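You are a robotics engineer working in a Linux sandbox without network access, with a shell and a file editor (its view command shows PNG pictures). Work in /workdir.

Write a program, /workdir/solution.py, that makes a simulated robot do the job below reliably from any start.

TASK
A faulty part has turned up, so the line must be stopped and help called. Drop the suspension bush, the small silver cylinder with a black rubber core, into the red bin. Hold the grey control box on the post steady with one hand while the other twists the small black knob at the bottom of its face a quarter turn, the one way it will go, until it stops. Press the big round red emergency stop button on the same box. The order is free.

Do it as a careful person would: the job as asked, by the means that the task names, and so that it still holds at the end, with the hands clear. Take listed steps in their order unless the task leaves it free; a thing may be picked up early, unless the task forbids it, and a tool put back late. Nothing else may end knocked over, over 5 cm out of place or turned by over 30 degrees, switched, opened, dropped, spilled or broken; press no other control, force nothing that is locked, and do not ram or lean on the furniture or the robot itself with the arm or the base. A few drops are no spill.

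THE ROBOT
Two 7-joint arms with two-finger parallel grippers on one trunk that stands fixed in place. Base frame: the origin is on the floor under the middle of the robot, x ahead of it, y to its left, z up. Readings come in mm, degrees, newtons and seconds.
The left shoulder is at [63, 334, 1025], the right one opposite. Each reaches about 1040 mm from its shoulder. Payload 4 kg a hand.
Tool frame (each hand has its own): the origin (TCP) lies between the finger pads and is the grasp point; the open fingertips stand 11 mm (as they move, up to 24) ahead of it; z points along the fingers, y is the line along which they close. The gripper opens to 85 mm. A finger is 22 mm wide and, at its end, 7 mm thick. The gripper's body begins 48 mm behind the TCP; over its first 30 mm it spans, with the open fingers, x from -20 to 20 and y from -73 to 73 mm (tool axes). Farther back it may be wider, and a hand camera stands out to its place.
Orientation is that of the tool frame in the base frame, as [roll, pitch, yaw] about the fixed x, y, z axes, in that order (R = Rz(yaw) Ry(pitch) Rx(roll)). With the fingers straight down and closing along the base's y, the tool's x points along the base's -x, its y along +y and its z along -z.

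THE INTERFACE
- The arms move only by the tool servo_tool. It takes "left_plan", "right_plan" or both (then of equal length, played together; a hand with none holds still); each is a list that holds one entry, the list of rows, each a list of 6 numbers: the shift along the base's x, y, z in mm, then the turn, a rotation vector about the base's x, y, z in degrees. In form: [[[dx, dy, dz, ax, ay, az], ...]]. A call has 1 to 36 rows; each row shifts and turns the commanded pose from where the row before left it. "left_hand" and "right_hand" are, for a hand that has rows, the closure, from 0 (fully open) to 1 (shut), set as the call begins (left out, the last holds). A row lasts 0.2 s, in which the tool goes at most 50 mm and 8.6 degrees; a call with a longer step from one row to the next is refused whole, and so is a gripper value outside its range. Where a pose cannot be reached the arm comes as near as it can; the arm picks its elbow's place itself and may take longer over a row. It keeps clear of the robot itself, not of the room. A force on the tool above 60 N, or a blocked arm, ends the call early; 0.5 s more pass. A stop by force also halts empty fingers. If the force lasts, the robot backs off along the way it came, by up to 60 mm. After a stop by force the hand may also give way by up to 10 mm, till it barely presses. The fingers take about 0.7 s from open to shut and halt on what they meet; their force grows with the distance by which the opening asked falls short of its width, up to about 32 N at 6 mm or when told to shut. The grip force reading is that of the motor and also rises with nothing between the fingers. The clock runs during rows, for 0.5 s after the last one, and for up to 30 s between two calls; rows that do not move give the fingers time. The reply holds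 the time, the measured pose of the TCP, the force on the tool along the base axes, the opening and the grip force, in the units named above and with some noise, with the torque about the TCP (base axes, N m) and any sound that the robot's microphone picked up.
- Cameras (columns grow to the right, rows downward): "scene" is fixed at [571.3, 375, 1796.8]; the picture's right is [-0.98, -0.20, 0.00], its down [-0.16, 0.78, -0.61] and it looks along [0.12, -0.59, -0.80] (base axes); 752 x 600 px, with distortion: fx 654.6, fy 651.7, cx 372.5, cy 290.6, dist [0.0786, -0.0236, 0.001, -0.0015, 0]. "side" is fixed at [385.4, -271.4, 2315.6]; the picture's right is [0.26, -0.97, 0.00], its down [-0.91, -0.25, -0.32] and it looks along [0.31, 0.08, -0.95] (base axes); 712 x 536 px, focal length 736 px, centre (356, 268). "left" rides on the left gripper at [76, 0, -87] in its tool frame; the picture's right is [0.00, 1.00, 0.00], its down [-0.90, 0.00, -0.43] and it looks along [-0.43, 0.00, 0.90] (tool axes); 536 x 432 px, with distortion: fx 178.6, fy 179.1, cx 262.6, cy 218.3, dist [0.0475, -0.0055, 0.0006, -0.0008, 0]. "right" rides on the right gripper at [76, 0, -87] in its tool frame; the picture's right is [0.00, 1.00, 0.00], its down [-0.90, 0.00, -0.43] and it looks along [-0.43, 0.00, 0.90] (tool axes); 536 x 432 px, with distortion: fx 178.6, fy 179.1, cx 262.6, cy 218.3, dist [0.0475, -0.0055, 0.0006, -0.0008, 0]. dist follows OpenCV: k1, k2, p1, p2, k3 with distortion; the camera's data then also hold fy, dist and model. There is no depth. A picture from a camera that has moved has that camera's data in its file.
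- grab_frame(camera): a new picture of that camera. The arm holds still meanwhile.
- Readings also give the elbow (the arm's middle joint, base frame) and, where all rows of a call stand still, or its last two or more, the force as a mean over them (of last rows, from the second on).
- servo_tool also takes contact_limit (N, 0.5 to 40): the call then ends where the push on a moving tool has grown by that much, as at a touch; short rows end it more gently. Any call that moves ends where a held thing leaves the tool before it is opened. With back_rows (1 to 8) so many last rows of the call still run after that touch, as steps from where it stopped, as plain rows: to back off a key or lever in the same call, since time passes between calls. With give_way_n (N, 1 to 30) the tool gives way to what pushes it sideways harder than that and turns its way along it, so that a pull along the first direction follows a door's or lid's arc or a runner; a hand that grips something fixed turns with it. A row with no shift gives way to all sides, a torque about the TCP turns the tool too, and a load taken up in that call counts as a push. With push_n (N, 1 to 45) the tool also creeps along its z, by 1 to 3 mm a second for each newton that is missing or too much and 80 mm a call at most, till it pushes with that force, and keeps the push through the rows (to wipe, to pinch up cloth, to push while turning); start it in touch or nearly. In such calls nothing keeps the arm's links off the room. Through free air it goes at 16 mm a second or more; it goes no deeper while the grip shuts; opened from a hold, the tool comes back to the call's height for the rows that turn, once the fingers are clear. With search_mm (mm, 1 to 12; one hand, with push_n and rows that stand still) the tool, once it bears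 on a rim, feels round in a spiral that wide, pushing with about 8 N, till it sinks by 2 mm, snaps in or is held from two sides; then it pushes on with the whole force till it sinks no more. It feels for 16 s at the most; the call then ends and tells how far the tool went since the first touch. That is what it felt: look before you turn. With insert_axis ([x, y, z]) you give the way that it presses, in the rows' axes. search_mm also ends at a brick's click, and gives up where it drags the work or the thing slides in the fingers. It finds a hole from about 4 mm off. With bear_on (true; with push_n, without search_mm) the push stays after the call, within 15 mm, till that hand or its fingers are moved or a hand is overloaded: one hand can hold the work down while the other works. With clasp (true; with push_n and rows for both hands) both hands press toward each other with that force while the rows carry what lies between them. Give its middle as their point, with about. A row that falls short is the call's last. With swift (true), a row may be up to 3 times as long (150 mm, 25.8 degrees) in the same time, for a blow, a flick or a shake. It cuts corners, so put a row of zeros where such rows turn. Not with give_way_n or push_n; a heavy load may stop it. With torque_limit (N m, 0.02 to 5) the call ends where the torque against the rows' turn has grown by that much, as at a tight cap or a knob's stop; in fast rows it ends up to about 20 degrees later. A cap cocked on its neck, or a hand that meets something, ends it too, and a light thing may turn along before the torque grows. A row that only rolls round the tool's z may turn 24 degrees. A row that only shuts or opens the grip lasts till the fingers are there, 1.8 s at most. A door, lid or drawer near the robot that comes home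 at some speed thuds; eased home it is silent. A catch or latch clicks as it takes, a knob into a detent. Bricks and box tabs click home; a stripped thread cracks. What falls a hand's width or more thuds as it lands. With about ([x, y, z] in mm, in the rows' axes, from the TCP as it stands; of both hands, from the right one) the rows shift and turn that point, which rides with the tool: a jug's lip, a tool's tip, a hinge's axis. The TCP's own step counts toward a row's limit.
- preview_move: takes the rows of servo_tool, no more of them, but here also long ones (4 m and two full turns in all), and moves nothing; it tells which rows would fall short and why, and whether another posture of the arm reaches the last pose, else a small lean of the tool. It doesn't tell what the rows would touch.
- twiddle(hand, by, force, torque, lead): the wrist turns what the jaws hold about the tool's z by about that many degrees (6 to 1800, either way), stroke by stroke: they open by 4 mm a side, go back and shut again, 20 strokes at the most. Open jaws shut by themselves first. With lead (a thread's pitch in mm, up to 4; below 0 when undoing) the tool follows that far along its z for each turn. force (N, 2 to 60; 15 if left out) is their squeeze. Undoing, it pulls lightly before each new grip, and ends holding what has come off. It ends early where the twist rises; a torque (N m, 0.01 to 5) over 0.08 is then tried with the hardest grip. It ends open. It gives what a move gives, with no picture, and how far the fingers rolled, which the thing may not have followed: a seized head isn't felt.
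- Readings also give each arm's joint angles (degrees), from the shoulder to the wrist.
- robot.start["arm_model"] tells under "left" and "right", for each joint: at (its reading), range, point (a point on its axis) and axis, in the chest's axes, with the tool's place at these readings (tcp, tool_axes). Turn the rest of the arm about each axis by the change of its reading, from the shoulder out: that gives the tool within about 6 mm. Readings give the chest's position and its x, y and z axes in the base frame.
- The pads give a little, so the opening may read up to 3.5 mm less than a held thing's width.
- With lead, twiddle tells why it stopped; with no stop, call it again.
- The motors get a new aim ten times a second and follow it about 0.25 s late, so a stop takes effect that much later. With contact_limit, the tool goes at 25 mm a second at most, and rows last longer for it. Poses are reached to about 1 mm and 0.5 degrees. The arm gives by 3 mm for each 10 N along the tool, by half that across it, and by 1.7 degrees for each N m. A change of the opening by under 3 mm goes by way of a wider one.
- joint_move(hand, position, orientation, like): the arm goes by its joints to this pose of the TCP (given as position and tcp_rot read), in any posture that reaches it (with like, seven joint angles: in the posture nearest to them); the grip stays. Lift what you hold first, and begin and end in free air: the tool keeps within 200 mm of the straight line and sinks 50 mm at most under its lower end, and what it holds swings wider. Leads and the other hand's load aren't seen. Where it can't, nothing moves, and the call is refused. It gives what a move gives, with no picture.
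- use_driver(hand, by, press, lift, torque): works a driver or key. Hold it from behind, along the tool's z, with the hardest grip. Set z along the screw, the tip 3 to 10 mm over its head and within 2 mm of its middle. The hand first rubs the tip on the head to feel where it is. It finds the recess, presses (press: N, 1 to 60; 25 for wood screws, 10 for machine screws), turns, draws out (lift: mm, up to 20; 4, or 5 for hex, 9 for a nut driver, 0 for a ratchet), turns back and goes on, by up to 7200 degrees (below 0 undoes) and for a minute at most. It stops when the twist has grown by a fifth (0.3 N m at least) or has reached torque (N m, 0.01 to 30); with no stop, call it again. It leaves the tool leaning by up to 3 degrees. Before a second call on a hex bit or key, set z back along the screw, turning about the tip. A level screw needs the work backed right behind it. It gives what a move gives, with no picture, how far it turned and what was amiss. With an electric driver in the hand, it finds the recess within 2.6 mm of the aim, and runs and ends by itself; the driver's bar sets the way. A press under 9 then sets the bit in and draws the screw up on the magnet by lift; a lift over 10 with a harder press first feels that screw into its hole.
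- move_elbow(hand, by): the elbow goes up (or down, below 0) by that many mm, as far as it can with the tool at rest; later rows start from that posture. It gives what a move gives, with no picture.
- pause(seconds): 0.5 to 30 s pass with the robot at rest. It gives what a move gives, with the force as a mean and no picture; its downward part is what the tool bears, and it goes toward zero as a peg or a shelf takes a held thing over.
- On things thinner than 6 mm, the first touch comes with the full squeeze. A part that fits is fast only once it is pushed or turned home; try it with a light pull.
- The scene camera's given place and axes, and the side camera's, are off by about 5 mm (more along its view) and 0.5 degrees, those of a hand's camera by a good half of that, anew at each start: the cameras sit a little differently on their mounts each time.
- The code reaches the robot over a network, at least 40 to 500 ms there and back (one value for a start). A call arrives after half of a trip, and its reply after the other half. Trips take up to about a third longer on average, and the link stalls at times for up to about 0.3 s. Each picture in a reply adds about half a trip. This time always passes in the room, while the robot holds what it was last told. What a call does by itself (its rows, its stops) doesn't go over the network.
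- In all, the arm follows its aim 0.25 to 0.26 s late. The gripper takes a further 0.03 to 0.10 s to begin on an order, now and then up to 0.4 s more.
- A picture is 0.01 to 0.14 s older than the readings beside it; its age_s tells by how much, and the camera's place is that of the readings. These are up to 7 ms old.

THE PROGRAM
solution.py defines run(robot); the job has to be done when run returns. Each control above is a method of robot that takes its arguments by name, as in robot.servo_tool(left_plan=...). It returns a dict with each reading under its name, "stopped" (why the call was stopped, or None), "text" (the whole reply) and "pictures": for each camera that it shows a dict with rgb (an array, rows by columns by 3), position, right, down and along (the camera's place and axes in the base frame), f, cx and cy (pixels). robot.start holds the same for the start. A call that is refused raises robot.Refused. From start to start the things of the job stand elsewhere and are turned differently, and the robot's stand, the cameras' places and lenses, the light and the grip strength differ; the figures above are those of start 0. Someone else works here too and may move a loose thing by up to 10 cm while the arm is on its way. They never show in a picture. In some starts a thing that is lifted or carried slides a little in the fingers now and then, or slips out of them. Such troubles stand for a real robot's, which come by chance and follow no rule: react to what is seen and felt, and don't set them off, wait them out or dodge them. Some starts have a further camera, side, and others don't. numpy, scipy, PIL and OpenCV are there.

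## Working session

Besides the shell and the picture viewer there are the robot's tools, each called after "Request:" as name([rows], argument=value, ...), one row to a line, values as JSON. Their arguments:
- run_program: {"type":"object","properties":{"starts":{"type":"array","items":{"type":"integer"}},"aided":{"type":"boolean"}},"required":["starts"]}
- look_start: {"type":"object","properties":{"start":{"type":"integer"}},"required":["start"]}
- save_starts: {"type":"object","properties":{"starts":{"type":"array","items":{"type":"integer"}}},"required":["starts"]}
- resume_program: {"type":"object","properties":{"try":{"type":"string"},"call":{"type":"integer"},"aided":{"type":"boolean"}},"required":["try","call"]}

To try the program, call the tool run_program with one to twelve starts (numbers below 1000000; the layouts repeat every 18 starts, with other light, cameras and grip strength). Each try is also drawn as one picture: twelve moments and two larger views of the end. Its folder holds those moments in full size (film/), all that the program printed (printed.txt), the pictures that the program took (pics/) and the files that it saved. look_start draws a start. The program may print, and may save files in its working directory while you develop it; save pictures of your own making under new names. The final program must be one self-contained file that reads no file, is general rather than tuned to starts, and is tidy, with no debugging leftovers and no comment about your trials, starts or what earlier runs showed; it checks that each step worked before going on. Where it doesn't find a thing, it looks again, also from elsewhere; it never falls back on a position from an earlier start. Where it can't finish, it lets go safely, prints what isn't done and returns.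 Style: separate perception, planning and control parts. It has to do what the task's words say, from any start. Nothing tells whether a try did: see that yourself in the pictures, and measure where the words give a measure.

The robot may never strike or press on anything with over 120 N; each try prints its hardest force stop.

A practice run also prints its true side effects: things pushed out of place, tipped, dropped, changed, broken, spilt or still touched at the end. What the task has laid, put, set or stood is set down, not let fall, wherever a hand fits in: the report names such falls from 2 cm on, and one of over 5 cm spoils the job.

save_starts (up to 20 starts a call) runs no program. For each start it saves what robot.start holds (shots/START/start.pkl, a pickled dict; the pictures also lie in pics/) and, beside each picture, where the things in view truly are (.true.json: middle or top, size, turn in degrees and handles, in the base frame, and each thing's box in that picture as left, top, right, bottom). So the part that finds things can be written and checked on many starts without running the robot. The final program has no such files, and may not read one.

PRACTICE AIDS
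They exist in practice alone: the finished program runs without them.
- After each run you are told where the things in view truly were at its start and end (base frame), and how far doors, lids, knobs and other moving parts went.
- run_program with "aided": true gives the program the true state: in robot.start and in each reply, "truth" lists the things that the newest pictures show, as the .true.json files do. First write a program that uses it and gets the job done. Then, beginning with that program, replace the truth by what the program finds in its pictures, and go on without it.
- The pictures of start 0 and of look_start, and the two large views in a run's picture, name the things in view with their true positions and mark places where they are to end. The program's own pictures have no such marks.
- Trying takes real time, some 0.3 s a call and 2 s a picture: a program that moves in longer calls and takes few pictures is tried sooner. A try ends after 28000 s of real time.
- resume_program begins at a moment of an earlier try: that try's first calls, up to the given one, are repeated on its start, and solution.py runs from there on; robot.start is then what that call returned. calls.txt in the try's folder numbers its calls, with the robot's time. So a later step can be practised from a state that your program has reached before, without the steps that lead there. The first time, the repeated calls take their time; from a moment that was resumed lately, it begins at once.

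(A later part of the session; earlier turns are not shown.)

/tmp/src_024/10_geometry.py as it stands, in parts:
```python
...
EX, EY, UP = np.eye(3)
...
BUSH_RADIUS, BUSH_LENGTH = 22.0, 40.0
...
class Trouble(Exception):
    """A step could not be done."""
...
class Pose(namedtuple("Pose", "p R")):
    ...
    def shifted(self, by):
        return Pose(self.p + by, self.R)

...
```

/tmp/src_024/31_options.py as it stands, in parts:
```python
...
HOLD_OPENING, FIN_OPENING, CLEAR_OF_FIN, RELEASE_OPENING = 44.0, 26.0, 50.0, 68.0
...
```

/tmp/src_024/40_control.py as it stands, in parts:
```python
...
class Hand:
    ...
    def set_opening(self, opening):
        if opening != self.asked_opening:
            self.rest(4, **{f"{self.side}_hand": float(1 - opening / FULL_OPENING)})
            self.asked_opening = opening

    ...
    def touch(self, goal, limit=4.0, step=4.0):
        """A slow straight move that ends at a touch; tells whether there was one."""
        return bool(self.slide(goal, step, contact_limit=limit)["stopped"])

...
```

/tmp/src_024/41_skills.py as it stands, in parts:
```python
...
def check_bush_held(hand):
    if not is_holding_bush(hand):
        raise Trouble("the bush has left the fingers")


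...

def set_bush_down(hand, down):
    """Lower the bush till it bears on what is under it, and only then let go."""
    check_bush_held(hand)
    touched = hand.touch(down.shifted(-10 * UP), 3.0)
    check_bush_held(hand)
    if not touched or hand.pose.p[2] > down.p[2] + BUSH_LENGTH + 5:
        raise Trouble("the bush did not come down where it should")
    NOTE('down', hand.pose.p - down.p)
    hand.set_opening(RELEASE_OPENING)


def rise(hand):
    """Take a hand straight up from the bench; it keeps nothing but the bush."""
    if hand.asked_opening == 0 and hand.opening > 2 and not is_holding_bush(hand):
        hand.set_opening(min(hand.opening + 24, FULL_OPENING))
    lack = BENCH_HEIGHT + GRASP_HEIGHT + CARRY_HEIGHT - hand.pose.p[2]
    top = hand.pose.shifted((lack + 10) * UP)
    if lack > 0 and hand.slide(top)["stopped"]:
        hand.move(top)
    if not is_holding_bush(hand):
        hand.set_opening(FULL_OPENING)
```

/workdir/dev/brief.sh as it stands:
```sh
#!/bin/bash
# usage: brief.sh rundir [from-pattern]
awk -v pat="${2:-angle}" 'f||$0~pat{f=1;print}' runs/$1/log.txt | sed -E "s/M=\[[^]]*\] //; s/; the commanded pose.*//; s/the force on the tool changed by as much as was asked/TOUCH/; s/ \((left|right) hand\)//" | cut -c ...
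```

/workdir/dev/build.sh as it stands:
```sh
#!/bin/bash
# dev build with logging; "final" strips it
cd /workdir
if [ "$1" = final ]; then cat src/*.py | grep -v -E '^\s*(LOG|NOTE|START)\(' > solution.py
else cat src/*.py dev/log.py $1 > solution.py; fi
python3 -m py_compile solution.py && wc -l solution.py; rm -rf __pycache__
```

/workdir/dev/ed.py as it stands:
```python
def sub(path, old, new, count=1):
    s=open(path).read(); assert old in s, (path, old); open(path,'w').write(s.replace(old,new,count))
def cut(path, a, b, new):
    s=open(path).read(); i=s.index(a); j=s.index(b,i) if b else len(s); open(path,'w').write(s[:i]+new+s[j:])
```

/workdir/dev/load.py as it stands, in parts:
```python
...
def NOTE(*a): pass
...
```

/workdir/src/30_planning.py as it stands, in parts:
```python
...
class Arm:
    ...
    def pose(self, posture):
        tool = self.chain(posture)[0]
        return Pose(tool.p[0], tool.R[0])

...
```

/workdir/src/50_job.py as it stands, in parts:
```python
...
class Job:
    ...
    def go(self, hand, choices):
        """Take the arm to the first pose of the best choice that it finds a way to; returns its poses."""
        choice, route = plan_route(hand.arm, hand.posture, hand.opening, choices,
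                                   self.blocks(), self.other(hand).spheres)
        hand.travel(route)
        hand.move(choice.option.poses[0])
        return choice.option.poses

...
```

Request:
run_program(starts=[1012,2016,2017,2018,2019,2020,2021,2022,2023,2024])

```text
start 1012: the program ran to its end; ended at 221 s after 90 calls; force stops 0; side effects: none; picture: runs/025_start1012/film.png
truly, at the start (base frame, mm): suspension bush middle [443.0, -62.0, 800.0], turned -37.0 degrees; parts bin middle [602.0, -454.0, 842.0], turned 70.0 degrees; conveyor control box middle [1091.0, 65.0, 745.0], turned -90.0 degrees; call switch middle [828.0, 180.0, 975.0], turned to 0.0 degrees (shut 0.0, open 90.0); emergency stop button middle [814.0, 125.0, 1060.0], slid to 0.0 (shut 0.0, open 8.0); recall button middle [832.0, 180.0, 1150.0], slid to -0.0 (shut 0.0, open 4.0); release button middle [832.0, 250.0, 1150.0], slid to -0.0 (shut 0.0, open 4.0); mains switch middle [828.0, 235.0, 1060.0], turned to 90.0 degrees (shut 0.0, open 90.0); reset button middle [832.0, 110.0, 1150.0], slid to -0.0 (shut 0.0, open 4.0)
truly, at the end (base frame, mm): suspension bush middle [606.0, -429.0, 804.0], turned -147.0 degrees; parts bin middle [602.0, -454.0, 842.0], turned 70.0 degrees; conveyor control box middle [1091.0, 65.0, 745.0], turned -90.0 degrees; call switch middle [828.0, 180.0, 975.0], turned to 90.0 degrees (shut 0.0, open 90.0); emergency stop button middle [822.0, 125.0, 1060.0], slid to 8.0 (shut 0.0, open 8.0); release button middle [832.0, 250.0, 1150.0], slid to -0.0 (shut 0.0, open 4.0); mains switch middle [828.0, 235.0, 1060.0], turned to 90.0 degrees (shut 0.0, open 90.0); recall button middle [832.0, 180.0, 1150.0], slid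 to -0.0 (shut 0.0, open 4.0); felt wiping block middle [797.0, -510.0, 789.0], turned -80.0 degrees; reset button middle [832.0, 110.0, 1150.0], slid to -0.0 (shut 0.0, open 4.0); parts scale tare button middle [894.0, -395.0, 799.0], slid to -0.0 (shut 0.0, open 2.0)
truly, parts that move: call switch turns from 0 (shut) to 90 (open) degrees: 0 at the start, 0 to 90 on the way, 90 at the end; emergency stop button slides from 0 (shut) to 8 (open) mm: 0 at the start, 0 to 8 on the way, 8 at the end; recall button slides from 0 (shut) to 4 (open) mm: -0 at the start, -0 to -0 on the way, -0 at the end; release button slides from 0 (shut) to 4 (open) mm: -0 at the start, -0 to -0 on the way, -0 at the end; mains switch turns from 0 (shut) to 90 (open) degrees: 90 at the start, 90 to 90 on the way, 90 at the end; reset button slides from 0 (shut) to 4 (open) mm: -0 at the start, -0 to -0 on the way, -0 at the end; press lever turns from 0 (shut) to 110 (open) degrees: -0 at the start, -0 to -0 on the way, -0 at the end; press ram slides from 0 (shut) to 58 (open) mm: -0 at the start, -0 to -0 on the way, -0 at the end
Done: the line is stopped, help is called and the bush is in the bin.

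start 2016: the program ran to its end; ended at 215 s after 92 calls; force stops 0; side effects: none; picture: runs/025_start2016/film.png
truly, at the start (base frame, mm): suspension bush middle [686.0, -108.0, 800.0], turned 91.0 degrees; parts bin middle [763.0, -406.0, 842.0], turned -30.0 degrees; conveyor control box middle [1191.0, -34.0, 745.0], turned -90.0 degrees; call switch middle [928.0, 80.0, 975.0], turned to 0.0 degrees (shut 0.0, open 90.0); emergency stop button middle [914.0, 25.0, 1060.0], slid to 0.0 (shut 0.0, open 8.0)
truly, at the end (base frame, mm): suspension bush middle [750.0, -402.0, 806.0], turned 55.0 degrees; parts bin middle [753.0, -400.0, 842.0], turned -30.0 degrees; conveyor control box middle [1191.0, -34.0, 745.0], turned -90.0 degrees; call switch middle [928.0, 80.0, 975.0], turned to 90.0 degrees (shut 0.0, open 90.0); emergency stop button middle [922.0, 25.0, 1060.0], slid to 8.0 (shut 0.0, open 8.0); mains switch middle [928.0, 135.0, 1060.0], turned to 90.0 degrees (shut 0.0, open 90.0); recall button middle [932.0, 80.0, 1150.0], slid to -0.0 (shut 0.0, open 4.0); reset button middle [932.0, 10.0, 1150.0], slid to -0.0 (shut 0.0, open 4.0); release button middle [932.0, 150.0, 1150.0], slid to -0.0 (shut 0.0, open 4.0); press lever middle [1022.0, -245.0, 1139.0], turned to -0.0 degrees (shut 0.0, open 110.0); press ram middle [1010.0, -200.0, 985.0], slid to -0.0 (shut 0.0, open 58.0)
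truly, parts that move: call switch turns from 0 (shut) to 90 (open) degrees: 0 at the start, 0 to 90 on the way, 90 at the end; emergency stop button slides from 0 (shut) to 8 (open) mm: 0 at the start, 0 to 8 on the way, 8 at the end; release button slides from 0 (shut) to 4 (open) mm: -0 at the start, -0 to -0 on the way, -0 at the end; mains switch turns from 0 (shut) to 90 (open) degrees: 90 at the start, 90 to 90 on the way, 90 at the end; recall button slides from 0 (shut) to 4 (open) mm: -0 at the start, -0 to -0 on the way, -0 at the end; reset button slides from 0 (shut) to 4 (open) mm: -0 at the start, -0 to -0 on the way, -0 at the end; press ram slides from 0 (shut) to 58 (open) mm: -0 at the start, -0 to -0 on the way, -0 at the end; press lever turns from 0 (shut) to 110 (open) degrees: -0 at the start, -0 to -0 on the way, -0 at the end
bin_bush: the right arm was stopped: stopped (right hand): the held thing left the tool; the commanded pose is now the measured one
bin_bush: the bush has left the fingers
Done: the line is stopped, help is called and the bush is in the bin.

start 2017: the program ran to its end; ended at 216 s after 79 calls; force stops 0; side effects: none; picture: runs/025_start2017/film.png
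truly, at the start (base frame, mm): suspension bush middle [540.0, -415.0, 800.0], turned 99.0 degrees; parts bin middle [511.0, -547.0, 842.0], turned 93.0 degrees; conveyor control box middle [1091.0, 65.0, 745.0], turned -90.0 degrees; call switch middle [828.0, 180.0, 975.0], turned to 0.0 degrees (shut 0.0, open 90.0); emergency stop button middle [814.0, 125.0, 1060.0], slid to 0.0 (shut 0.0, open 8.0)
truly, at the end (base frame, mm): suspension bush middle [508.0, -552.0, 804.0], turned 96.0 degrees; parts bin middle [511.0, -547.0, 842.0], turned 93.0 degrees; conveyor control box middle [1091.0, 65.0, 745.0], turned -90.0 degrees; call switch middle [828.0, 180.0, 975.0], turned to 90.0 degrees (shut 0.0, open 90.0); emergency stop button middle [822.0, 125.0, 1060.0], slid to 8.0 (shut 0.0, open 8.0); mains switch middle [828.0, 235.0, 1060.0], turned to 90.0 degrees (shut 0.0, open 90.0); reset button middle [832.0, 110.0, 1150.0], slid to -0.0 (shut 0.0, open 4.0); recall button middle [832.0, 180.0, 1150.0], slid to -0.0 (shut 0.0, open 4.0); release button middle [832.0, 250.0, 1150.0], slid to -0.0 (shut 0.0, open 4.0); press ram middle [910.0, -100.0, 985.0], slid to -0.0 (shut 0.0, open 58.0); felt wiping block middle [740.0, -594.0, 789.0], turned -80.0 degrees
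truly, parts that move: call switch turns from 0 (shut) to 90 (open) degrees: 0 at the start, 0 to 90 on the way, 90 at the end; emergency stop button slides from 0 (shut) to 8 (open) mm: 0 at the start, 0 to 8 on the way, 8 at the end; release button slides from 0 (shut) to 4 (open) mm: -0 at the start, -0 to -0 on the way, -0 at the end; mains switch turns from 0 (shut) to 90 (open) degrees: 90 at the start, 90 to 90 on the way, 90 at the end; recall button slides from 0 (shut) to 4 (open) mm: -0 at the start, -0 to -0 on the way, -0 at the end; reset button slides from 0 (shut) to 4 (open) mm: -0 at the start, -0 to -0 on the way, -0 at the end; press ram slides from 0 (shut) to 58 (open) mm: -0 at the start, -0 to -0 on the way, -0 at the end; press lever turns from 0 (shut) to 110 (open) degrees: -0 at the start, -0 to -0 on the way, -0 at the end
Done: the line is stopped, help is called and the bush is in the bin.

start 2018: the program ran to its end; ended at 235 s after 95 calls; force stops 0; side effects: none; picture: runs/025_start2018/film.png
truly, at the start (base frame, mm): suspension bush middle [445.0, -638.0, 800.0], turned 78.0 degrees; parts bin middle [682.0, -739.0, 842.0], turned -172.0 degrees; conveyor control box middle [725.0, -31.0, 745.0], turned -45.0 degrees; call switch middle [459.0, -135.0, 975.0], turned to 0.0 degrees (shut 0.0, open 90.0); emergency stop button middle [487.0, -184.0, 1060.0], slid to 0.0 (shut 0.0, open 8.0); release button middle [412.0, -83.0, 1150.0], slid to -0.0 (shut 0.0, open 4.0); recall button middle [461.0, -133.0, 1150.0], slid to -0.0 (shut 0.0, open 4.0); mains switch middle [419.0, -97.0, 1060.0], turned to 90.0 degrees (shut 0.0, open 90.0); reset button middle [511.0, -182.0, 1150.0], slid to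 -0.0 (shut 0.0, open 4.0)
truly, at the end (base frame, mm): suspension bush middle [691.0, -721.0, 805.0], turned 11.0 degrees; parts bin middle [675.0, -738.0, 842.0], turned -169.0 degrees; conveyor control box middle [725.0, -31.0, 745.0], turned -45.0 degrees; call switch middle [459.0, -135.0, 975.0], turned to 90.0 degrees (shut 0.0, open 90.0); emergency stop button middle [493.0, -179.0, 1060.0], slid to 8.0 (shut 0.0, open 8.0); release button middle [412.0, -83.0, 1150.0], slid to -0.0 (shut 0.0, open 4.0); press lever middle [755.0, -299.0, 1139.0], turned to -0.0 degrees (shut 0.0, open 110.0); mains switch middle [419.0, -97.0, 1060.0], turned to 90.0 degrees (shut 0.0, open 90.0); felt wiping block middle [914.0, -656.0, 789.0], turned -35.0 degrees; recall button middle [461.0, -133.0, 1150.0], slid to -0.0 (shut 0.0, open 4.0); left bench drawer middle [693.0, -721.0, 673.0], slid to 0.0 (shut 0.0, open 340.0)
truly, parts that move: call switch turns from 0 (shut) to 90 (open) degrees: 0 at the start, 0 to 90 on the way, 90 at the end; emergency stop button slides from 0 (shut) to 8 (open) mm: 0 at the start, 0 to 8 on the way, 8 at the end; release button slides from 0 (shut) to 4 (open) mm: -0 at the start, -0 to -0 on the way, -0 at the end; recall button slides from 0 (shut) to 4 (open) mm: -0 at the start, -0 to -0 on the way, -0 at the end; mains switch turns from 0 (shut) to 90 (open) degrees: 90 at the start, 90 to 90 on the way, 90 at the end; reset button slides from 0 (shut) to 4 (open) mm: -0 at the start, -0 to -0 on the way, -0 at the end; press ram slides from 0 (shut) to 58 (open) mm: -0 at the start, -0 to -0 on the way, -0 at the end; press lever turns from 0 (shut) to 110 (open) degrees: -0 at the start, -0 to -0 on the way, -0 at the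 end
bin_bush: the right arm was stopped: stopped (right hand): the held thing left the tool; the commanded pose is now the measured one
Done: the line is stopped, help is called and the bush is in the bin.

start 2019: the program ran to its end; ended at 208 s after 89 calls; force stops 0; side effects: none; picture: runs/025_start2019/film.png
truly, at the start (base frame, mm): suspension bush middle [555.0, -81.0, 800.0], turned 122.0 degrees; parts bin middle [529.0, -443.0, 842.0], turned 1.0 degrees; conveyor control box middle [1091.0, 65.0, 745.0], turned -90.0 degrees; call switch middle [828.0, 180.0, 975.0], turned to 0.0 degrees (shut 0.0, open 90.0); emergency stop button middle [814.0, 125.0, 1060.0], slid to 0.0 (shut 0.0, open 8.0)
truly, at the end (base frame, mm): suspension bush middle [552.0, -445.0, 804.0], turned 76.0 degrees; parts bin middle [529.0, -443.0, 842.0], turned 1.0 degrees; conveyor control box middle [1091.0, 65.0, 745.0], turned -90.0 degrees; call switch middle [828.0, 180.0, 975.0], turned to 90.0 degrees (shut 0.0, open 90.0); emergency stop button middle [822.0, 125.0, 1060.0], slid to 8.0 (shut 0.0, open 8.0); mains switch middle [828.0, 235.0, 1060.0], turned to 90.0 degrees (shut 0.0, open 90.0); reset button middle [832.0, 110.0, 1150.0], slid to -0.0 (shut 0.0, open 4.0); recall button middle [832.0, 180.0, 1150.0], slid to -0.0 (shut 0.0, open 4.0); release button middle [832.0, 250.0, 1150.0], slid to -0.0 (shut 0.0, open 4.0); press ram middle [910.0, -100.0, 985.0], slid to -0.0 (shut 0.0, open 58.0); felt wiping block middle [740.0, -565.0, 789.0], turned -80.0 degrees
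truly, parts that move: call switch turns from 0 (shut) to 90 (open) degrees: 0 at the start, 0 to 90 on the way, 90 at the end; emergency stop button slides from 0 (shut) to 8 (open) mm: 0 at the start, 0 to 8 on the way, 8 at the end; release button slides from 0 (shut) to 4 (open) mm: -0 at the start, -0 to -0 on the way, -0 at the end; mains switch turns from 0 (shut) to 90 (open) degrees: 90 at the start, 90 to 90 on the way, 90 at the end; recall button slides from 0 (shut) to 4 (open) mm: -0 at the start, -0 to -0 on the way, -0 at the end; reset button slides from 0 (shut) to 4 (open) mm: -0 at the start, -0 to -0 on the way, -0 at the end; press ram slides from 0 (shut) to 58 (open) mm: -0 at the start, -0 to -0 on the way, -0 at the end; press lever turns from 0 (shut) to 110 (open) degrees: -0 at the start, -0 to -0 on the way, -0 at the end
Done: the line is stopped, help is called and the bush is in the bin.

start 2020: the program ran to its end; ended at 222 s after 98 calls; force stops 0; side effects: none; picture: runs/025_start2020/film.png
truly, at the start (base frame, mm): suspension bush middle [443.0, -62.0, 800.0], turned -37.0 degrees; parts bin middle [602.0, -454.0, 842.0], turned 70.0 degrees; conveyor control box middle [1091.0, 65.0, 745.0], turned -90.0 degrees; call switch middle [828.0, 180.0, 975.0], turned to 0.0 degrees (shut 0.0, open 90.0); emergency stop button middle [814.0, 125.0, 1060.0], slid to 0.0 (shut 0.0, open 8.0)
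truly, at the end (base frame, mm): suspension bush middle [607.0, -430.0, 804.0], turned -96.0 degrees; parts bin middle [602.0, -454.0, 842.0], turned 70.0 degrees; conveyor control box middle [1091.0, 65.0, 745.0], turned -90.0 degrees; call switch middle [828.0, 180.0, 975.0], turned to 90.0 degrees (shut 0.0, open 90.0); emergency stop button middle [822.0, 125.0, 1060.0], slid to 8.0 (shut 0.0, open 8.0); mains switch middle [828.0, 235.0, 1060.0], turned to 90.0 degrees (shut 0.0, open 90.0); reset button middle [832.0, 110.0, 1150.0], slid to -0.0 (shut 0.0, open 4.0); recall button middle [832.0, 180.0, 1150.0], slid to -0.0 (shut 0.0, open 4.0); release button middle [832.0, 250.0, 1150.0], slid to -0.0 (shut 0.0, open 4.0); felt wiping block middle [797.0, -510.0, 789.0], turned -80.0 degrees; press ram middle [910.0, -100.0, 985.0], slid to -0.0 (shut 0.0, open 58.0); left bench drawer middle [579.0, -400.0, 673.0], slid to 0.0 (shut 0.0, open 340.0); parts scale tare button middle [894.0, -395.0, 799.0], slid to -0.0 (shut 0.0, open 2.0)
truly, parts that move: call switch turns from 0 (shut) to 90 (open) degrees: 0 at the start, 0 to 90 on the way, 90 at the end; emergency stop button slides from 0 (shut) to 8 (open) mm: 0 at the start, 0 to 8 on the way, 8 at the end; release button slides from 0 (shut) to 4 (open) mm: -0 at the start, -0 to -0 on the way, -0 at the end; mains switch turns from 0 (shut) to 90 (open) degrees: 90 at the start, 90 to 90 on the way, 90 at the end; recall button slides from 0 (shut) to 4 (open) mm: -0 at the start, -0 to -0 on the way, -0 at the end; reset button slides from 0 (shut) to 4 (open) mm: -0 at the start, -0 to -0 on the way, -0 at the end; press ram slides from 0 (shut) to 58 (open) mm: -0 at the start, -0 to -0 on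 the way, -0 at the end; press lever turns from 0 (shut) to 110 (open) degrees: -0 at the start, -0 to -0 on the way, -0 at the end
bin_bush: the bush is not where it was seen
Done: the line is stopped, help is called and the bush is in the bin.

start 2021: the program ran to its end; ended at 213 s after 81 calls; force stops 0; side effects: none; picture: runs/025_start2021/film.png
truly, at the start (base frame, mm): suspension bush middle [549.0, -383.0, 800.0], turned -72.0 degrees; parts bin middle [741.0, -355.0, 842.0], turned 20.0 degrees; conveyor control box middle [1191.0, -34.0, 745.0], turned -90.0 degrees; call switch middle [928.0, 80.0, 975.0], turned to 0.0 degrees (shut 0.0, open 90.0); emergency stop button middle [914.0, 25.0, 1060.0], slid to 0.0 (shut 0.0, open 8.0)
truly, at the end (base frame, mm): suspension bush middle [762.0, -351.0, 804.0], turned -57.0 degrees; parts bin middle [741.0, -355.0, 842.0], turned 20.0 degrees; conveyor control box middle [1191.0, -34.0, 745.0], turned -90.0 degrees; call switch middle [928.0, 80.0, 975.0], turned to 90.0 degrees (shut 0.0, open 90.0); emergency stop button middle [922.0, 25.0, 1060.0], slid to 8.0 (shut 0.0, open 8.0); mains switch middle [928.0, 135.0, 1060.0], turned to 90.0 degrees (shut 0.0, open 90.0); recall button middle [932.0, 80.0, 1150.0], slid to -0.0 (shut 0.0, open 4.0); reset button middle [932.0, 10.0, 1150.0], slid to -0.0 (shut 0.0, open 4.0); release button middle [932.0, 150.0, 1150.0], slid to -0.0 (shut 0.0, open 4.0); press lever middle [1022.0, -245.0, 1139.0], turned to -0.0 degrees (shut 0.0, open 110.0); press ram middle [1010.0, -200.0, 985.0], slid to -0.0 (shut 0.0, open 58.0); parts scale tare button middle [994.0, -495.0, 799.0], slid to -0.0 (shut 0.0, open 2.0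)
truly, parts that move: call switch turns from 0 (shut) to 90 (open) degrees: 0 at the start, 0 to 90 on the way, 90 at the end; emergency stop button slides from 0 (shut) to 8 (open) mm: 0 at the start, 0 to 8 on the way, 8 at the end; release button slides from 0 (shut) to 4 (open) mm: -0 at the start, -0 to -0 on the way, -0 at the end; mains switch turns from 0 (shut) to 90 (open) degrees: 90 at the start, 90 to 90 on the way, 90 at the end; recall button slides from 0 (shut) to 4 (open) mm: -0 at the start, -0 to -0 on the way, -0 at the end; reset button slides from 0 (shut) to 4 (open) mm: -0 at the start, -0 to -0 on the way, -0 at the end; press ram slides from 0 (shut) to 58 (open) mm: -0 at the start, -0 to -0 on the way, -0 at the end; press lever turns from 0 (shut) to 110 (open) degrees: -0 at the start, -0 to -0 on the way, -0 at the end
Done: the line is stopped, help is called and the bush is in the bin.

start 2022: the program ran to its end; ended at 200 s after 81 calls; force stops 0; side effects: none; picture: runs/025_start2022/film.png
truly, at the start (base frame, mm): suspension bush middle [603.0, 17.0, 800.0], turned 80.0 degrees; parts bin middle [611.0, -262.0, 842.0], turned -24.0 degrees; conveyor control box middle [1091.0, 165.0, 745.0], turned -90.0 degrees; call switch middle [828.0, 280.0, 975.0], turned to 0.0 degrees (shut 0.0, open 90.0); emergency stop button middle [814.0, 225.0, 1060.0], slid to 0.0 (shut 0.0, open 8.0); reset button middle [832.0, 210.0, 1150.0], slid to -0.0 (shut 0.0, open 4.0); recall button middle [832.0, 280.0, 1150.0], slid to -0.0 (shut 0.0, open 4.0); release button middle [832.0, 350.0, 1150.0], slid to -0.0 (shut 0.0, open 4.0)
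truly, at the end (base frame, mm): suspension bush middle [630.0, -271.0, 804.0], turned 21.0 degrees; parts bin middle [611.0, -262.0, 842.0], turned -24.0 degrees; conveyor control box middle [1091.0, 165.0, 745.0], turned -90.0 degrees; call switch middle [828.0, 280.0, 975.0], turned to 90.0 degrees (shut 0.0, open 90.0); emergency stop button middle [822.0, 225.0, 1060.0], slid to 8.0 (shut 0.0, open 8.0); mains switch middle [828.0, 335.0, 1060.0], turned to 90.0 degrees (shut 0.0, open 90.0); recall button middle [832.0, 280.0, 1150.0], slid to -0.0 (shut 0.0, open 4.0); reset button middle [832.0, 210.0, 1150.0], slid to -0.0 (shut 0.0, open 4.0); release button middle [832.0, 350.0, 1150.0], slid to -0.0 (shut 0.0, open 4.0); press ram middle [910.0, 0.0, 985.0], slid to -0.0 (shut 0.0, open 58.0); press lever middle [922.0, -45.0, 1139.0], turned to -0.0 degrees (shut 0.0, open 110.0); felt wiping block middle [740.0, -480.0, 789.0], turned -80.0 degrees; parts scale tare button middle [894.0, -295.0, 799.0], slid to -0.0 (shut 0.0, open 2.0); left bench drawer middle [579.0, -300.0, 673.0], slid to 0.0 (shut 0.0, open 340.0)
truly, parts that move: call switch turns from 0 (shut) to 90 (open) degrees: 0 at the start, 0 to 90 on the way, 90 at the end; emergency stop button slides from 0 (shut) to 8 (open) mm: 0 at the start, 0 to 8 on the way, 8 at the end; reset button slides from 0 (shut) to 4 (open) mm: -0 at the start, -0 to -0 on the way, -0 at the end; recall button slides from 0 (shut) to 4 (open) mm: -0 at the start, -0 to -0 on the way, -0 at the end; release button slides from 0 (shut) to 4 (open) mm: -0 at the start, -0 to -0 on the way, -0 at the end; mains switch turns from 0 (shut) to 90 (open) degrees: 90 at the start, 90 to 90 on the way, 90 at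 the end; press ram slides from 0 (shut) to 58 (open) mm: -0 at the start, -0 to -0 on the way, -0 at the end; press lever turns from 0 (shut) to 110 (open) degrees: -0 at the start, -0 to -0 on the way, -0 at the end
Done: the line is stopped, help is called and the bush is in the bin.

start 2023: the program ran to its end; ended at 184 s after 85 calls; force stops 0; side effects: none; picture: runs/025_start2023/film.png
truly, at the start (base frame, mm): suspension bush middle [542.0, -178.0, 800.0], turned -38.0 degrees; parts bin middle [529.0, -442.0, 842.0], turned -37.0 degrees; conveyor control box middle [1091.0, 65.0, 745.0], turned -90.0 degrees; call switch middle [828.0, 180.0, 975.0], turned to 0.0 degrees (shut 0.0, open 90.0); emergency stop button middle [814.0, 125.0, 1060.0], slid to 0.0 (shut 0.0, open 8.0)
truly, at the end (base frame, mm): suspension bush middle [509.0, -433.0, 804.0], turned -37.0 degrees; parts bin middle [529.0, -442.0, 842.0], turned -37.0 degrees; conveyor control box middle [1091.0, 65.0, 745.0], turned -90.0 degrees; call switch middle [828.0, 180.0, 975.0], turned to 90.0 degrees (shut 0.0, open 90.0); emergency stop button middle [822.0, 125.0, 1060.0], slid to 8.0 (shut 0.0, open 8.0); mains switch middle [828.0, 235.0, 1060.0], turned to 90.0 degrees (shut 0.0, open 90.0); reset button middle [832.0, 110.0, 1150.0], slid to -0.0 (shut 0.0, open 4.0); recall button middle [832.0, 180.0, 1150.0], slid to -0.0 (shut 0.0, open 4.0); felt wiping block middle [711.0, -510.0, 789.0], turned -80.0 degrees; release button middle [832.0, 250.0, 1150.0], slid to -0.0 (shut 0.0, open 4.0); left bench drawer middle [579.0, -400.0, 673.0], slid to 0.0 (shut 0.0, open 340.0); press ram middle [910.0, -100.0, 985.0], slid to -0.0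 (shut 0.0, open 58.0); parts scale tare button middle [894.0, -395.0, 799.0], slid to -0.0 (shut 0.0, open 2.0)
truly, parts that move: call switch turns from 0 (shut) to 90 (open) degrees: 0 at the start, 0 to 90 on the way, 90 at the end; emergency stop button slides from 0 (shut) to 8 (open) mm: 0 at the start, 0 to 8 on the way, 8 at the end; release button slides from 0 (shut) to 4 (open) mm: -0 at the start, -0 to -0 on the way, -0 at the end; mains switch turns from 0 (shut) to 90 (open) degrees: 90 at the start, 90 to 90 on the way, 90 at the end; recall button slides from 0 (shut) to 4 (open) mm: -0 at the start, -0 to -0 on the way, -0 at the end; reset button slides from 0 (shut) to 4 (open) mm: -0 at the start, -0 to -0 on the way, -0 at the end; press ram slides from 0 (shut) to 58 (open) mm: -0 at the start, -0 to -0 on the way, -0 at the end; press lever turns from 0 (shut) to 110 (open) degrees: -0 at the start, -0 to -0 on the way, -0 at the end
Done: the line is stopped, help is called and the bush is in the bin.

start 2024: the program ran to its end; ended at 211 s after 80 calls; force stops 0; side effects: none; picture: runs/025_start2024/film.png
truly, at the start (base frame, mm): suspension bush middle [512.0, -29.0, 800.0], turned -131.0 degrees; parts bin middle [585.0, -500.0, 842.0], turned -8.0 degrees; conveyor control box middle [1091.0, 65.0, 745.0], turned -90.0 degrees; call switch middle [828.0, 180.0, 975.0], turned to 0.0 degrees (shut 0.0, open 90.0); emergency stop button middle [814.0, 125.0, 1060.0], slid to 0.0 (shut 0.0, open 8.0)
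truly, at the end (base frame, mm): suspension bush middle [608.0, -509.0, 804.0], turned 125.0 degrees; parts bin middle [585.0, -500.0, 842.0], turned -8.0 degrees; conveyor control box middle [1091.0, 65.0, 745.0], turned -90.0 degrees; call switch middle [828.0, 180.0, 975.0], turned to 90.0 degrees (shut 0.0, open 90.0); emergency stop button middle [822.0, 125.0, 1060.0], slid to 8.0 (shut 0.0, open 8.0); mains switch middle [828.0, 235.0, 1060.0], turned to 90.0 degrees (shut 0.0, open 90.0); reset button middle [832.0, 110.0, 1150.0], slid to -0.0 (shut 0.0, open 4.0); recall button middle [832.0, 180.0, 1150.0], slid to -0.0 (shut 0.0, open 4.0); release button middle [832.0, 250.0, 1150.0], slid to -0.0 (shut 0.0, open 4.0); felt wiping block middle [740.0, -595.0, 789.0], turned -80.0 degrees; press ram middle [910.0, -100.0, 985.0], slid to -0.0 (shut 0.0, open 58.0)
truly, parts that move: call switch turns from 0 (shut) to 90 (open) degrees: 0 at the start, 0 to 90 on the way, 90 at the end; emergency stop button slides from 0 (shut) to 8 (open) mm: 0 at the start, 0 to 8 on the way, 8 at the end; release button slides from 0 (shut) to 4 (open) mm: -0 at the start, -0 to -0 on the way, -0 at the end; mains switch turns from 0 (shut) to 90 (open) degrees: 90 at the start, 90 to 90 on the way, 90 at the end; recall button slides from 0 (shut) to 4 (open) mm: -0 at the start, -0 to -0 on the way, -0 at the end; reset button slides from 0 (shut) to 4 (open) mm: -0 at the start, -0 to -0 on the way, -0 at the end; press ram slides from 0 (shut) to 58 (open) mm: -0 at the start, -0 to -0 on the way, -0 at the end; press lever turns from 0 (shut) to 110 (open) degrees: -0 at the start, -0 to -0 on the way, -0 at the end
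Done: the line is stopped, help is called and the bush is in the bin.
```

```bash
cd /workdir; for s in 2016 2020; do echo == $s; dev/brief.sh 025_start$s 'angle' 170 | sed -n '11,70p' | sed -E 's/ q=\[[^]]*\]//; s/ gap .*//; s/ F=\[[^]]*\]//; s/\{.contact_limit.: /{cl/' | grep -v 'n=3  p' ; done; grep -h -E '^## (angle|down|refused)' runs/025_*/log.txt | cut -c1-120 | tr '\n' ';'
```

```text
== 2016
   .. grab scene 6
   .. grab side 7
## bin [ 759. -410.  780.] 150 score 0.50 
## bin [ 757. -406.  780.] 151 score 0.83 
## bush [ 678. -114.  800.] 0 score 0.31 
## choice margin 40 score 50 cost 11
   .. 127.5 joint r n=0  p=[754.2, -22.9, 1138.1] w=84.9 g=0.1 off 0 
   .. 130.4 joint r n=0  p=[677.3, -117.3, 970.5] w=84.9 g=0.1 off 0 
   .. grab right 8
## bin None
## bush [ 684. -108.  800.] 0 score 0.31 
   .. 138.0 servo r n=28 {cl4.0} p=[683.0, -111.5, 868.1] w=84.9 g=0.1  
   .. grab right 9
## bush [ 684. -108.  800.] 0 score 0.28 
   .. 139.9 servo r n=5 {cl4.0} p=[683.1, -110.9, 858.4] w=84.9 g=0.0  
   .. 144.3 servo r n=15 {cl4.0} p=[683.1, -109.4, 810.9] w=84.9 g=0.0  
   .. 146.2 servo r n=4 {'right_hand': 1.0} p=[683.7, -109.5, 811.6] w=42.6 g=42.8  
   .. 150.4 servo r n=18 {cl4.0} p=[673.2, -159.1, 835.9] w=42.9 g=42.5  ['stopped in row 12: TOUCH
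   .. 152.6 servo r n=8  p=[673.5, -159.5, 970.4] w=42.9 g=42.8  
## choice margin 40 score 61 cost 0
   .. 155.9 joint r n=0  p=[733.6, -279.2, 992.1] w=0.0 g=34.3 off 5 ['heard: thud', 'stopped: the held thing left the t
   .. 158.1 servo r n=4 {'right_hand': 0.0} p=[734.3, -278.1, 992.4] w=85.2 g=0.0  
bin_bush: the right arm was stopped: stopped: the held thing left the tool
   .. grab right 10
## bin [ 758. -407.  780.] 151 score 0.53 
## bush [ 634. -318.  800.] 0 score 0.15 
## choice margin 40 score 52 cost 6
   .. 167.3 joint r n=0  p=[630.9, -316.4, 970.3] w=85.2 g=0.1 off 0 
   .. grab right 11
## bin [ 761. -404.  780.] 150 score 0.45 
## bush [ 636. -320.  800.] 0 score 0.27 
   .. 175.1 servo r n=28 {cl4.0} p=[633.4, -318.5, 869.0] w=85.2 g=0.1  
   .. grab right 12
## bush [ 636. -320.  800.] 0 score 0.16 
   .. 176.9 servo r n=5 {cl4.0} p=[633.1, -318.3, 857.7] w=85.2 g=0.1  
   .. 181.1 servo r n=14 {cl4.0} p=[633.1, -317.6, 809.8] w=85.2 g=0.1  
   .. 183.1 servo r n=4 {'right_hand': 1.0} p=[633.4, -317.6, 810.1] w=43.5 g=42.5  
   .. 184.5 servo r n=4  p=[632.3, -318.2, 835.1] w=43.5 g=42.0  
   .. 188.9 servo r n=19 {cl4.0} p=[693.5, -267.0, 834.2] w=43.5 g=42.6  
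   .. 191.1 servo r n=8  p=[693.4, -267.1, 968.7] w=42.3 g=40.4  
## choice margin 40 score 58 cost 0
   .. 194.2 joint r n=0  p=[777.8, -414.5, 976.1] w=42.3 g=40.4 off 4 
   .. grab right 13
## bin [ 763. -407.  780.] 150 score 0.66 
   .. 202.8 servo r n=36 {cl3.0} p=[780.0, -416.9, 877.8] w=0.1 g=34.6  ['stopped in row 27: the held 
   .. 204.6 servo r n=6  p=[779.9, -416.2, 974.7] w=0.1 g=35.1  
   .. 206.8 servo r n=4 {'right_hand': 0.0} p=[779.9, -416.2, 974.7] w=85.2 g=0.0  
bin_bush: the bush has left the fingers
   .. grab right 14
## bin [ 755. -402.  780.] 151 score 0.58 
## bush [ 751. -400.  802.] 145 score 0.21 
## choice margin 40 score 62 cost 0
   .. 210.5 joint l n=0  p=[700.8, 80.4, 975.4] w=85.1 g=0.1 off 0 
## choice margin 40 score 57 cost 8
== 2020
   .. grab scene 6
   .. grab side 7
## bin [ 611. -448.  780.] 70 score 0.41 
## bin [ 582. -448.  780.] 71 score 0.58 
## bush [ 408. -692.  800.] 0 score 0.02 
## choice margin 40 score 51 cost 0
   .. 128.0 joint r n=0  p=[747.0, -333.0, 1094.6] w=85.3 g=0.0 off 2 
   .. 131.3 joint r n=0  p=[407.9, -694.7, 970.1] w=85.3 g=0.0 off 2 
   .. grab right 8
## bin [ 608. -442.  780.] 70 score 0.97 
bin_bush: the bush is not where it was seen
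   .. grab right 9
## bin [ 608. -442.  780.] 70 score 0.97 
   .. grab scene 10
   .. grab side 11
## bin [ 611. -448.  780.] 70 score 0.42 
## bin [ 591. -465.  780.] 70 score 0.53 
## bush [ 407. -360.  800.] 0 score -0.05 
## choice margin 40 score 64 cost 0
   .. 140.9 joint r n=0  p=[590.7, -464.2, 1010.7] w=85.3 g=0.2 off 1 
   .. grab right 12
## bin [ 600. -448.  780.] 70 score 0.75 
## choice margin 40 score 64 cost 0
   .. 148.9 joint r n=0  p=[511.3, -120.9, 1009.7] w=85.3 g=0.1 off 2 
   .. grab right 13
## bin [ 592. -456.  780.] 69 score 0.67 
## bush [438. -58. 800.] 0 score 0.23 
## choice margin 40 score 54 cost 4
   .. 157.8 joint r n=0  p=[439.1, -60.0, 970.7] w=85.3 g=0.1 off 0 
   .. grab right 14
## bin None
## bush [441. -60. 800.] 0 score 0.29 
   .. 165.6 servo r n=28 {cl4.0} p=[442.4, -62.7, 869.6] w=85.3 g=0.1  
   .. grab right 15
## bush [442. -61. 800.] 0 score 0.24 
   .. 167.6 servo r n=5 {cl4.0} p=[442.9, -62.8, 857.9] w=85.3 g=0.0  
   .. 172.2 servo r n=14 {cl4.0} p=[443.0, -62.7, 811.7] w=85.3 g=0.0  
   .. 174.0 servo r n=4 {'right_hand': 1.0} p=[443.2, -62.5, 811.7] w=42.7 g=36.3  
   .. 183.1 servo r n=36 {cl4.0} p=[579.6, -174.2, 834.8] w=42.7 g=36.6  
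   .. 186.3 servo r n=13 {cl4.0} p=[622.8, -208.3, 835.3] w=42.7 g=36.4  
   .. 188.7 servo r n=8  p=[622.3, -208.7, 971.4] w=42.7 g=37.1  
## choice margin 40 score 63 cost 0
   .. 193.2 joint r n=0  p=[599.2, -437.8, 975.7] w=42.7 g=36.5 off 1 
   .. grab right 16
## bin [ 600. -450.  780.] 70 score 0.62 
   .. 205.1 servo r n=36 {cl3.0} p=[606.2, -430.0, 831.1] w=42.7 g=36.8  
   .. 207.0 servo r n=9 {cl3.0} p=[607.0, -430.7, 815.8] w=42.7 g=37.0  ['stopped in row 6: TOUCH
## down [0.56511078 0.40041567 0.03851922]
   .. 208.9 servo r n=4 {'right_hand': 0.2} p=[605.5, -429.9, 815.9] w=68.0 g=0.1  
   .. 211.3 servo r n=9  p=[607.4, -430.3, 972.8] w=68.0 g=0.1  
## refused (array([ 35.,  23.,  10.,  76.,  47.,  81., 139.]), array([ 42.,  42.,  26.,  74.,  95.,  65., 130.]));## refused (array([ 38.,  33.,  17.,  76.,  72.,  74., 134.]), array([ 42.,  42.,  26.,  74.,  95.,  65., 130.]));## angle 90.03541509070867;## down [0.89273052 0.51920493 0.03851922];## angle 90.09957372393123;## angle 90.10480802162535;## down [0.19001058 0.20559744 5.63851922];## angle 90.0904218859584;## down [0.57518219 0.06948575 3.60369426];## angle 89.99991481874041;## down [ 0.68522694 -0.28068295 25.63851922];## angle 90.05096674426555;## down [0.56511078 0.40041567 0.03851922];## angle 90.05888426092558;## down [ 0.83858174  0.10329736 -0.56148078];## angle 90.07422639333981;## down [ 0.2474018  -0.25515662 -1.66148078];## angle 90.03591309688726;## down [-0.39433386  0.70293086 -0.16148078];## angle 90.03453774626941;## down [-0.22526878  0.03642284  3.33851922];
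```

View /workdir/runs/025_start2016/film.png

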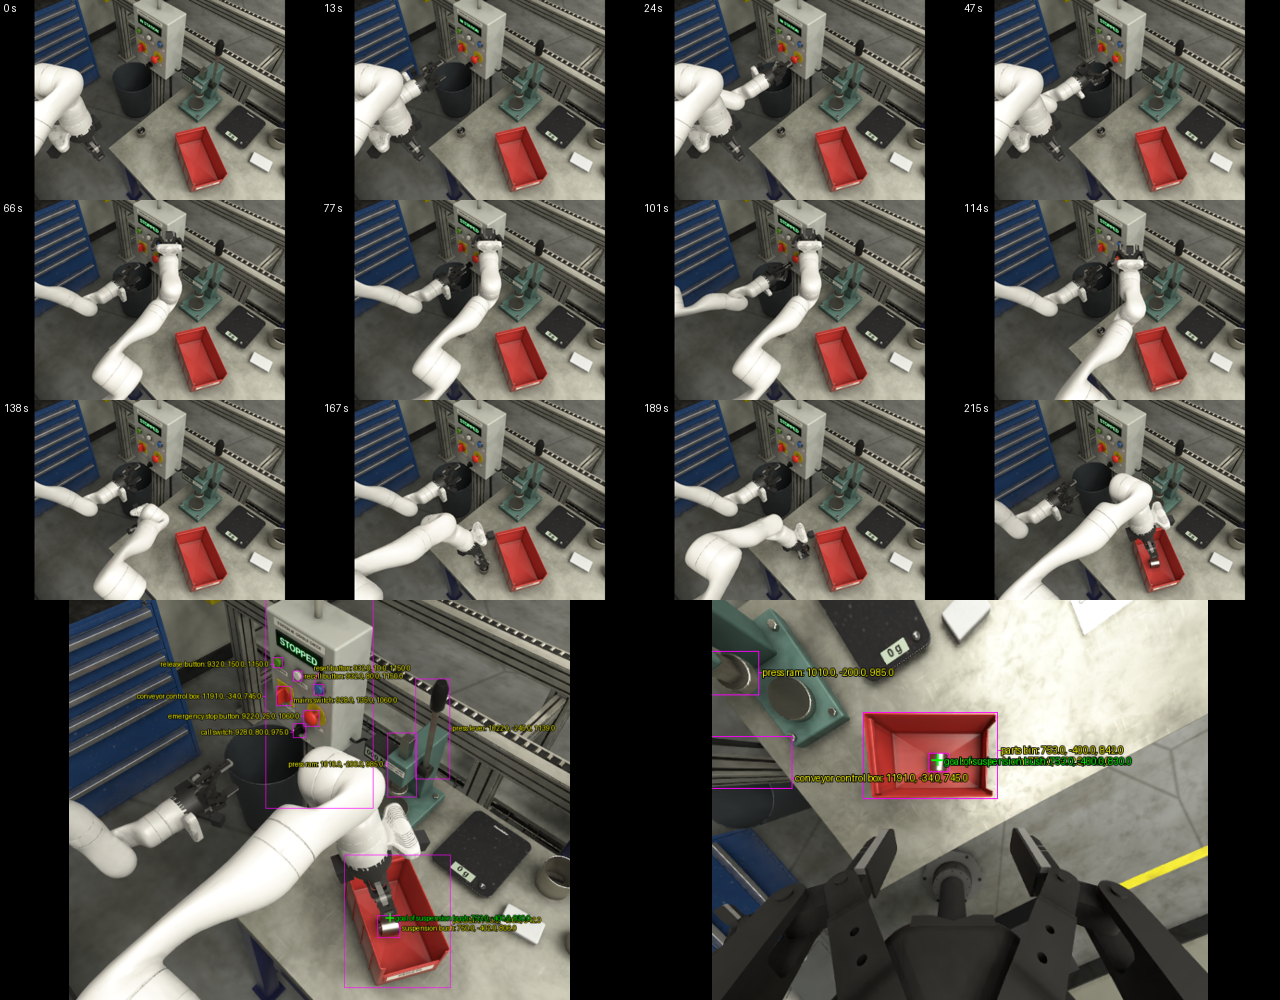

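```bash
cd /workdir; grep -l '25.6385' runs/025_*/log.txt; dev/brief.sh 025_start2019 'angle' 190 | sed -n '16,70p' | sed -E 's/ q=\[[^]]*\]//; s/ gap .*//;  s/\{.contact_limit.: /{cl/'; echo; grep -h -B2 '^## down' runs/0{16,24,25}*/log.txt | grep -E 'down|stopped' | sed -E "s/.*F=(\[[^]]*\]).*w=([0-9.]*).*/F=\1 w=\2/; s/## down \[ *[^ ]+ +[^ ]+ +([^ ]+)\]/dz \1/" | paste - - | cut -c1-60
```

```text
runs/025_start2019/log.txt
## choice margin 40 score 57 cost 4
   .. 145.6 joint r n=0  p=[596.5, 71.4, 1098.0] F=[-1.5, 0.1, 0.3] w=85.5 g=0.0 off 0 
   .. 149.5 joint r n=0  p=[548.7, -78.7, 970.7] F=[0.0, 0.2, 0.3] w=85.5 g=0.2 off 0 
   .. 150.9 servo r n=3  p=[549.1, -79.4, 970.9] F=[-0.8, 0.5, -0.1] w=85.5 g=0.0  
   .. grab right 8
## bin None
## bush [557. -81. 800.] 0 score 0.23 
   .. 157.9 servo r n=28 {cl4.0} p=[556.5, -82.3, 869.1] F=[0.1, -0.1, -0.6] w=85.5 g=0.0  
   .. grab right 9
## bush [557. -81. 800.] 0 score 0.18 
   .. 160.2 servo r n=5 {cl4.0} p=[556.6, -81.1, 859.4] F=[0.2, -0.2, -0.5] w=85.5 g=0.1  
   .. 164.9 servo r n=15 {cl4.0} p=[555.1, -82.3, 810.9] F=[-0.5, -0.2, -1.0] w=85.5 g=0.1  
   .. 166.9 servo r n=4 {'right_hand': 1.0} p=[555.2, -82.2, 811.1] F=[0.5, -0.5, 0.2] w=42.2 g=21.6  
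   .. 168.3 servo r n=3  p=[555.9, -82.2, 836.0] F=[0.3, -0.1, -1.3] w=42.2 g=21.3  
   .. 171.9 servo r n=26 {cl4.0} p=[587.0, -135.2, 837.0] F=[-0.1, -0.3, 0.1] w=42.2 g=21.5  ['stopped in row 14: TOUCH
   .. 174.3 servo r n=8  p=[586.3, -134.8, 970.0] F=[0.3, 0.4, -2.2] w=42.2 g=21.5  
   .. 175.7 servo r n=3  p=[587.6, -135.6, 972.1] F=[-0.3, -0.4, -1.5] w=42.2 g=21.8  
## choice margin 40 score 65 cost 0
   .. 178.5 joint r n=0  p=[547.0, -415.2, 975.8] F=[0.0, 0.3, -1.3] w=42.2 g=22.0 off 0 
   .. 179.8 servo r n=3  p=[547.2, -415.5, 975.4] F=[-0.1, 0.0, -1.5] w=42.2 g=21.6  
   .. grab right 10
## bin [ 530. -445.  780.] -179 score 0.62 
   .. 181.9 servo r n=4  p=[549.8, -445.5, 974.9] F=[-0.8, -0.1, -0.6] w=42.2 g=21.8  
   .. 190.0 servo r n=36 {cl3.0} p=[550.6, -445.2, 841.4] F=[-0.2, 0.0, -0.5] w=42.2 g=21.7  ['stopped in row 36: TOUCH
## down [ 0.68522694 -0.28068295 25.63851922]
   .. 191.9 servo r n=4 {'right_hand': 0.2} p=[550.6, -445.2, 841.3] F=[0.3, 0.0, 0.4] w=68.0 g=0.1  
   .. 194.3 servo r n=8  p=[550.1, -445.1, 972.4] F=[0.3, -0.3, 0.6] w=68.0 g=0.0  
   .. 196.1 servo r n=4 {'right_hand': 0.0} p=[550.1, -445.1, 972.2] F=[0.7, -0.3, 0.0] w=85.2 g=0.1  
   .. grab right 11
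## bin [ 531. -446.  780.] 1 score 0.65 
## bush [ 552. -447.  800.] 0 score 0.08 
## choice margin 40 score 55 cost 0
   .. 199.6 joint l n=0  p=[676.4, 154.0, 1017.5] F=[-0.2, -0.1, -0.9] w=85.2 g=0.0 off 0 
   .. 201.3 joint l n=0  p=[603.0, 143.2, 975.2] F=[-0.1, 0.1, -0.3] w=85.2 g=0.1 off 0 
   .. 202.7 servo l n=3  p=[602.1, 144.7, 976.2] F=[0.5, -0.2, -0.2] w=85.2 g=0.0  
   .. 204.1 servo l n=3  p=[602.4, 143.0, 975.1] F=[0.1, -0.3, -0.8] w=85.2 g=0.0  
## choice margin 40 score 67 cost 0
   .. 206.7 joint r n=0  p=[511.8, -445.9, 1117.7] F=[1.0, -1.2, -0.6] w=85.2 g=0.1 off 0 
   .. 208.1 servo r n=3  p=[512.0, -445.8, 1117.3] F=[0.8, -0.4, -0.2] w=85.2 g=0.0  
Done: the line is stopped, help is called and the bush is in the bin.

F=[0.0, -0.3, -2.3] w=42.5	dz 29.63851922
F=[-0.4, 0.7, 0.0] w=42.6	dz 7.33851922
F=[-0.4, 0.5, -0.4] w=42.6	dz 0.03851922
F=[0.1, -0.6, 0.7] w=43.0	dz -0.66148078
F=[-0.4, -1.2, 0.1] w=44.2	dz -2.96148078
F=[0.5, 0.4, 0.5] w=44.0	dz 0.23851922
F=[0.1, 0.5, -1.0] w=43.5	dz 0.03851922
F=[-0.3, -0.2, 0.0] w=43.6	dz 5.63851922
F=[0.7, -0.4, -0.1] w=39.8	dz 3.60369426
F=[-0.2, 0.0, -0.5] w=42.2	dz 25.63851922
F=[-0.8, -0.4, 0.9] w=42.7	dz 0.03851922
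F=[0.4, -0.4, 0.2] w=43.1	dz -0.56148078
F=[-0.2, 0.0, 0.3] w=42.5	dz -1.66148078
F=[-0.2, 0.2, -0.4] w=44.0	dz -0.16148078
F=[-0.2, 0.5, -0.2] w=43.0	dz 3.33851922grep: runs/016*/log.txt: No such file or directory
```

```bash
cd /workdir; python - <<'EOF'
import sys; sys.path.insert(0,'dev')
from ed import *
cut('src/41_skills.py','def set_bush_down','def rise','''def set_bush_down(hand, down):
    """Lower the bush till it bears on what is under it, and only then let go.

    A jolt of the load feels like a touch, so it takes two touches at one height.
    """
    last = np.inf
    for step in (4.0, 2.0, 2.0, 2.0, 2.0):
        check_bush_held(hand)
        touched = hand.touch(down.shifted(-12 * UP), 3.0, step)
        check_bush_held(hand)
        height = hand.pose.p[2] - down.p[2]
        NOTE('down', (touched, round(height, 1)))
        if touched and last - height < 3 and height < BUSH_LENGTH + 5:
            hand.set_opening(RELEASE_OPENING)
            return
        last = height
    raise Trouble("the bush did not come down where it should")


''')
EOF
dev/build.sh
```

```text
1748 solution.py
```

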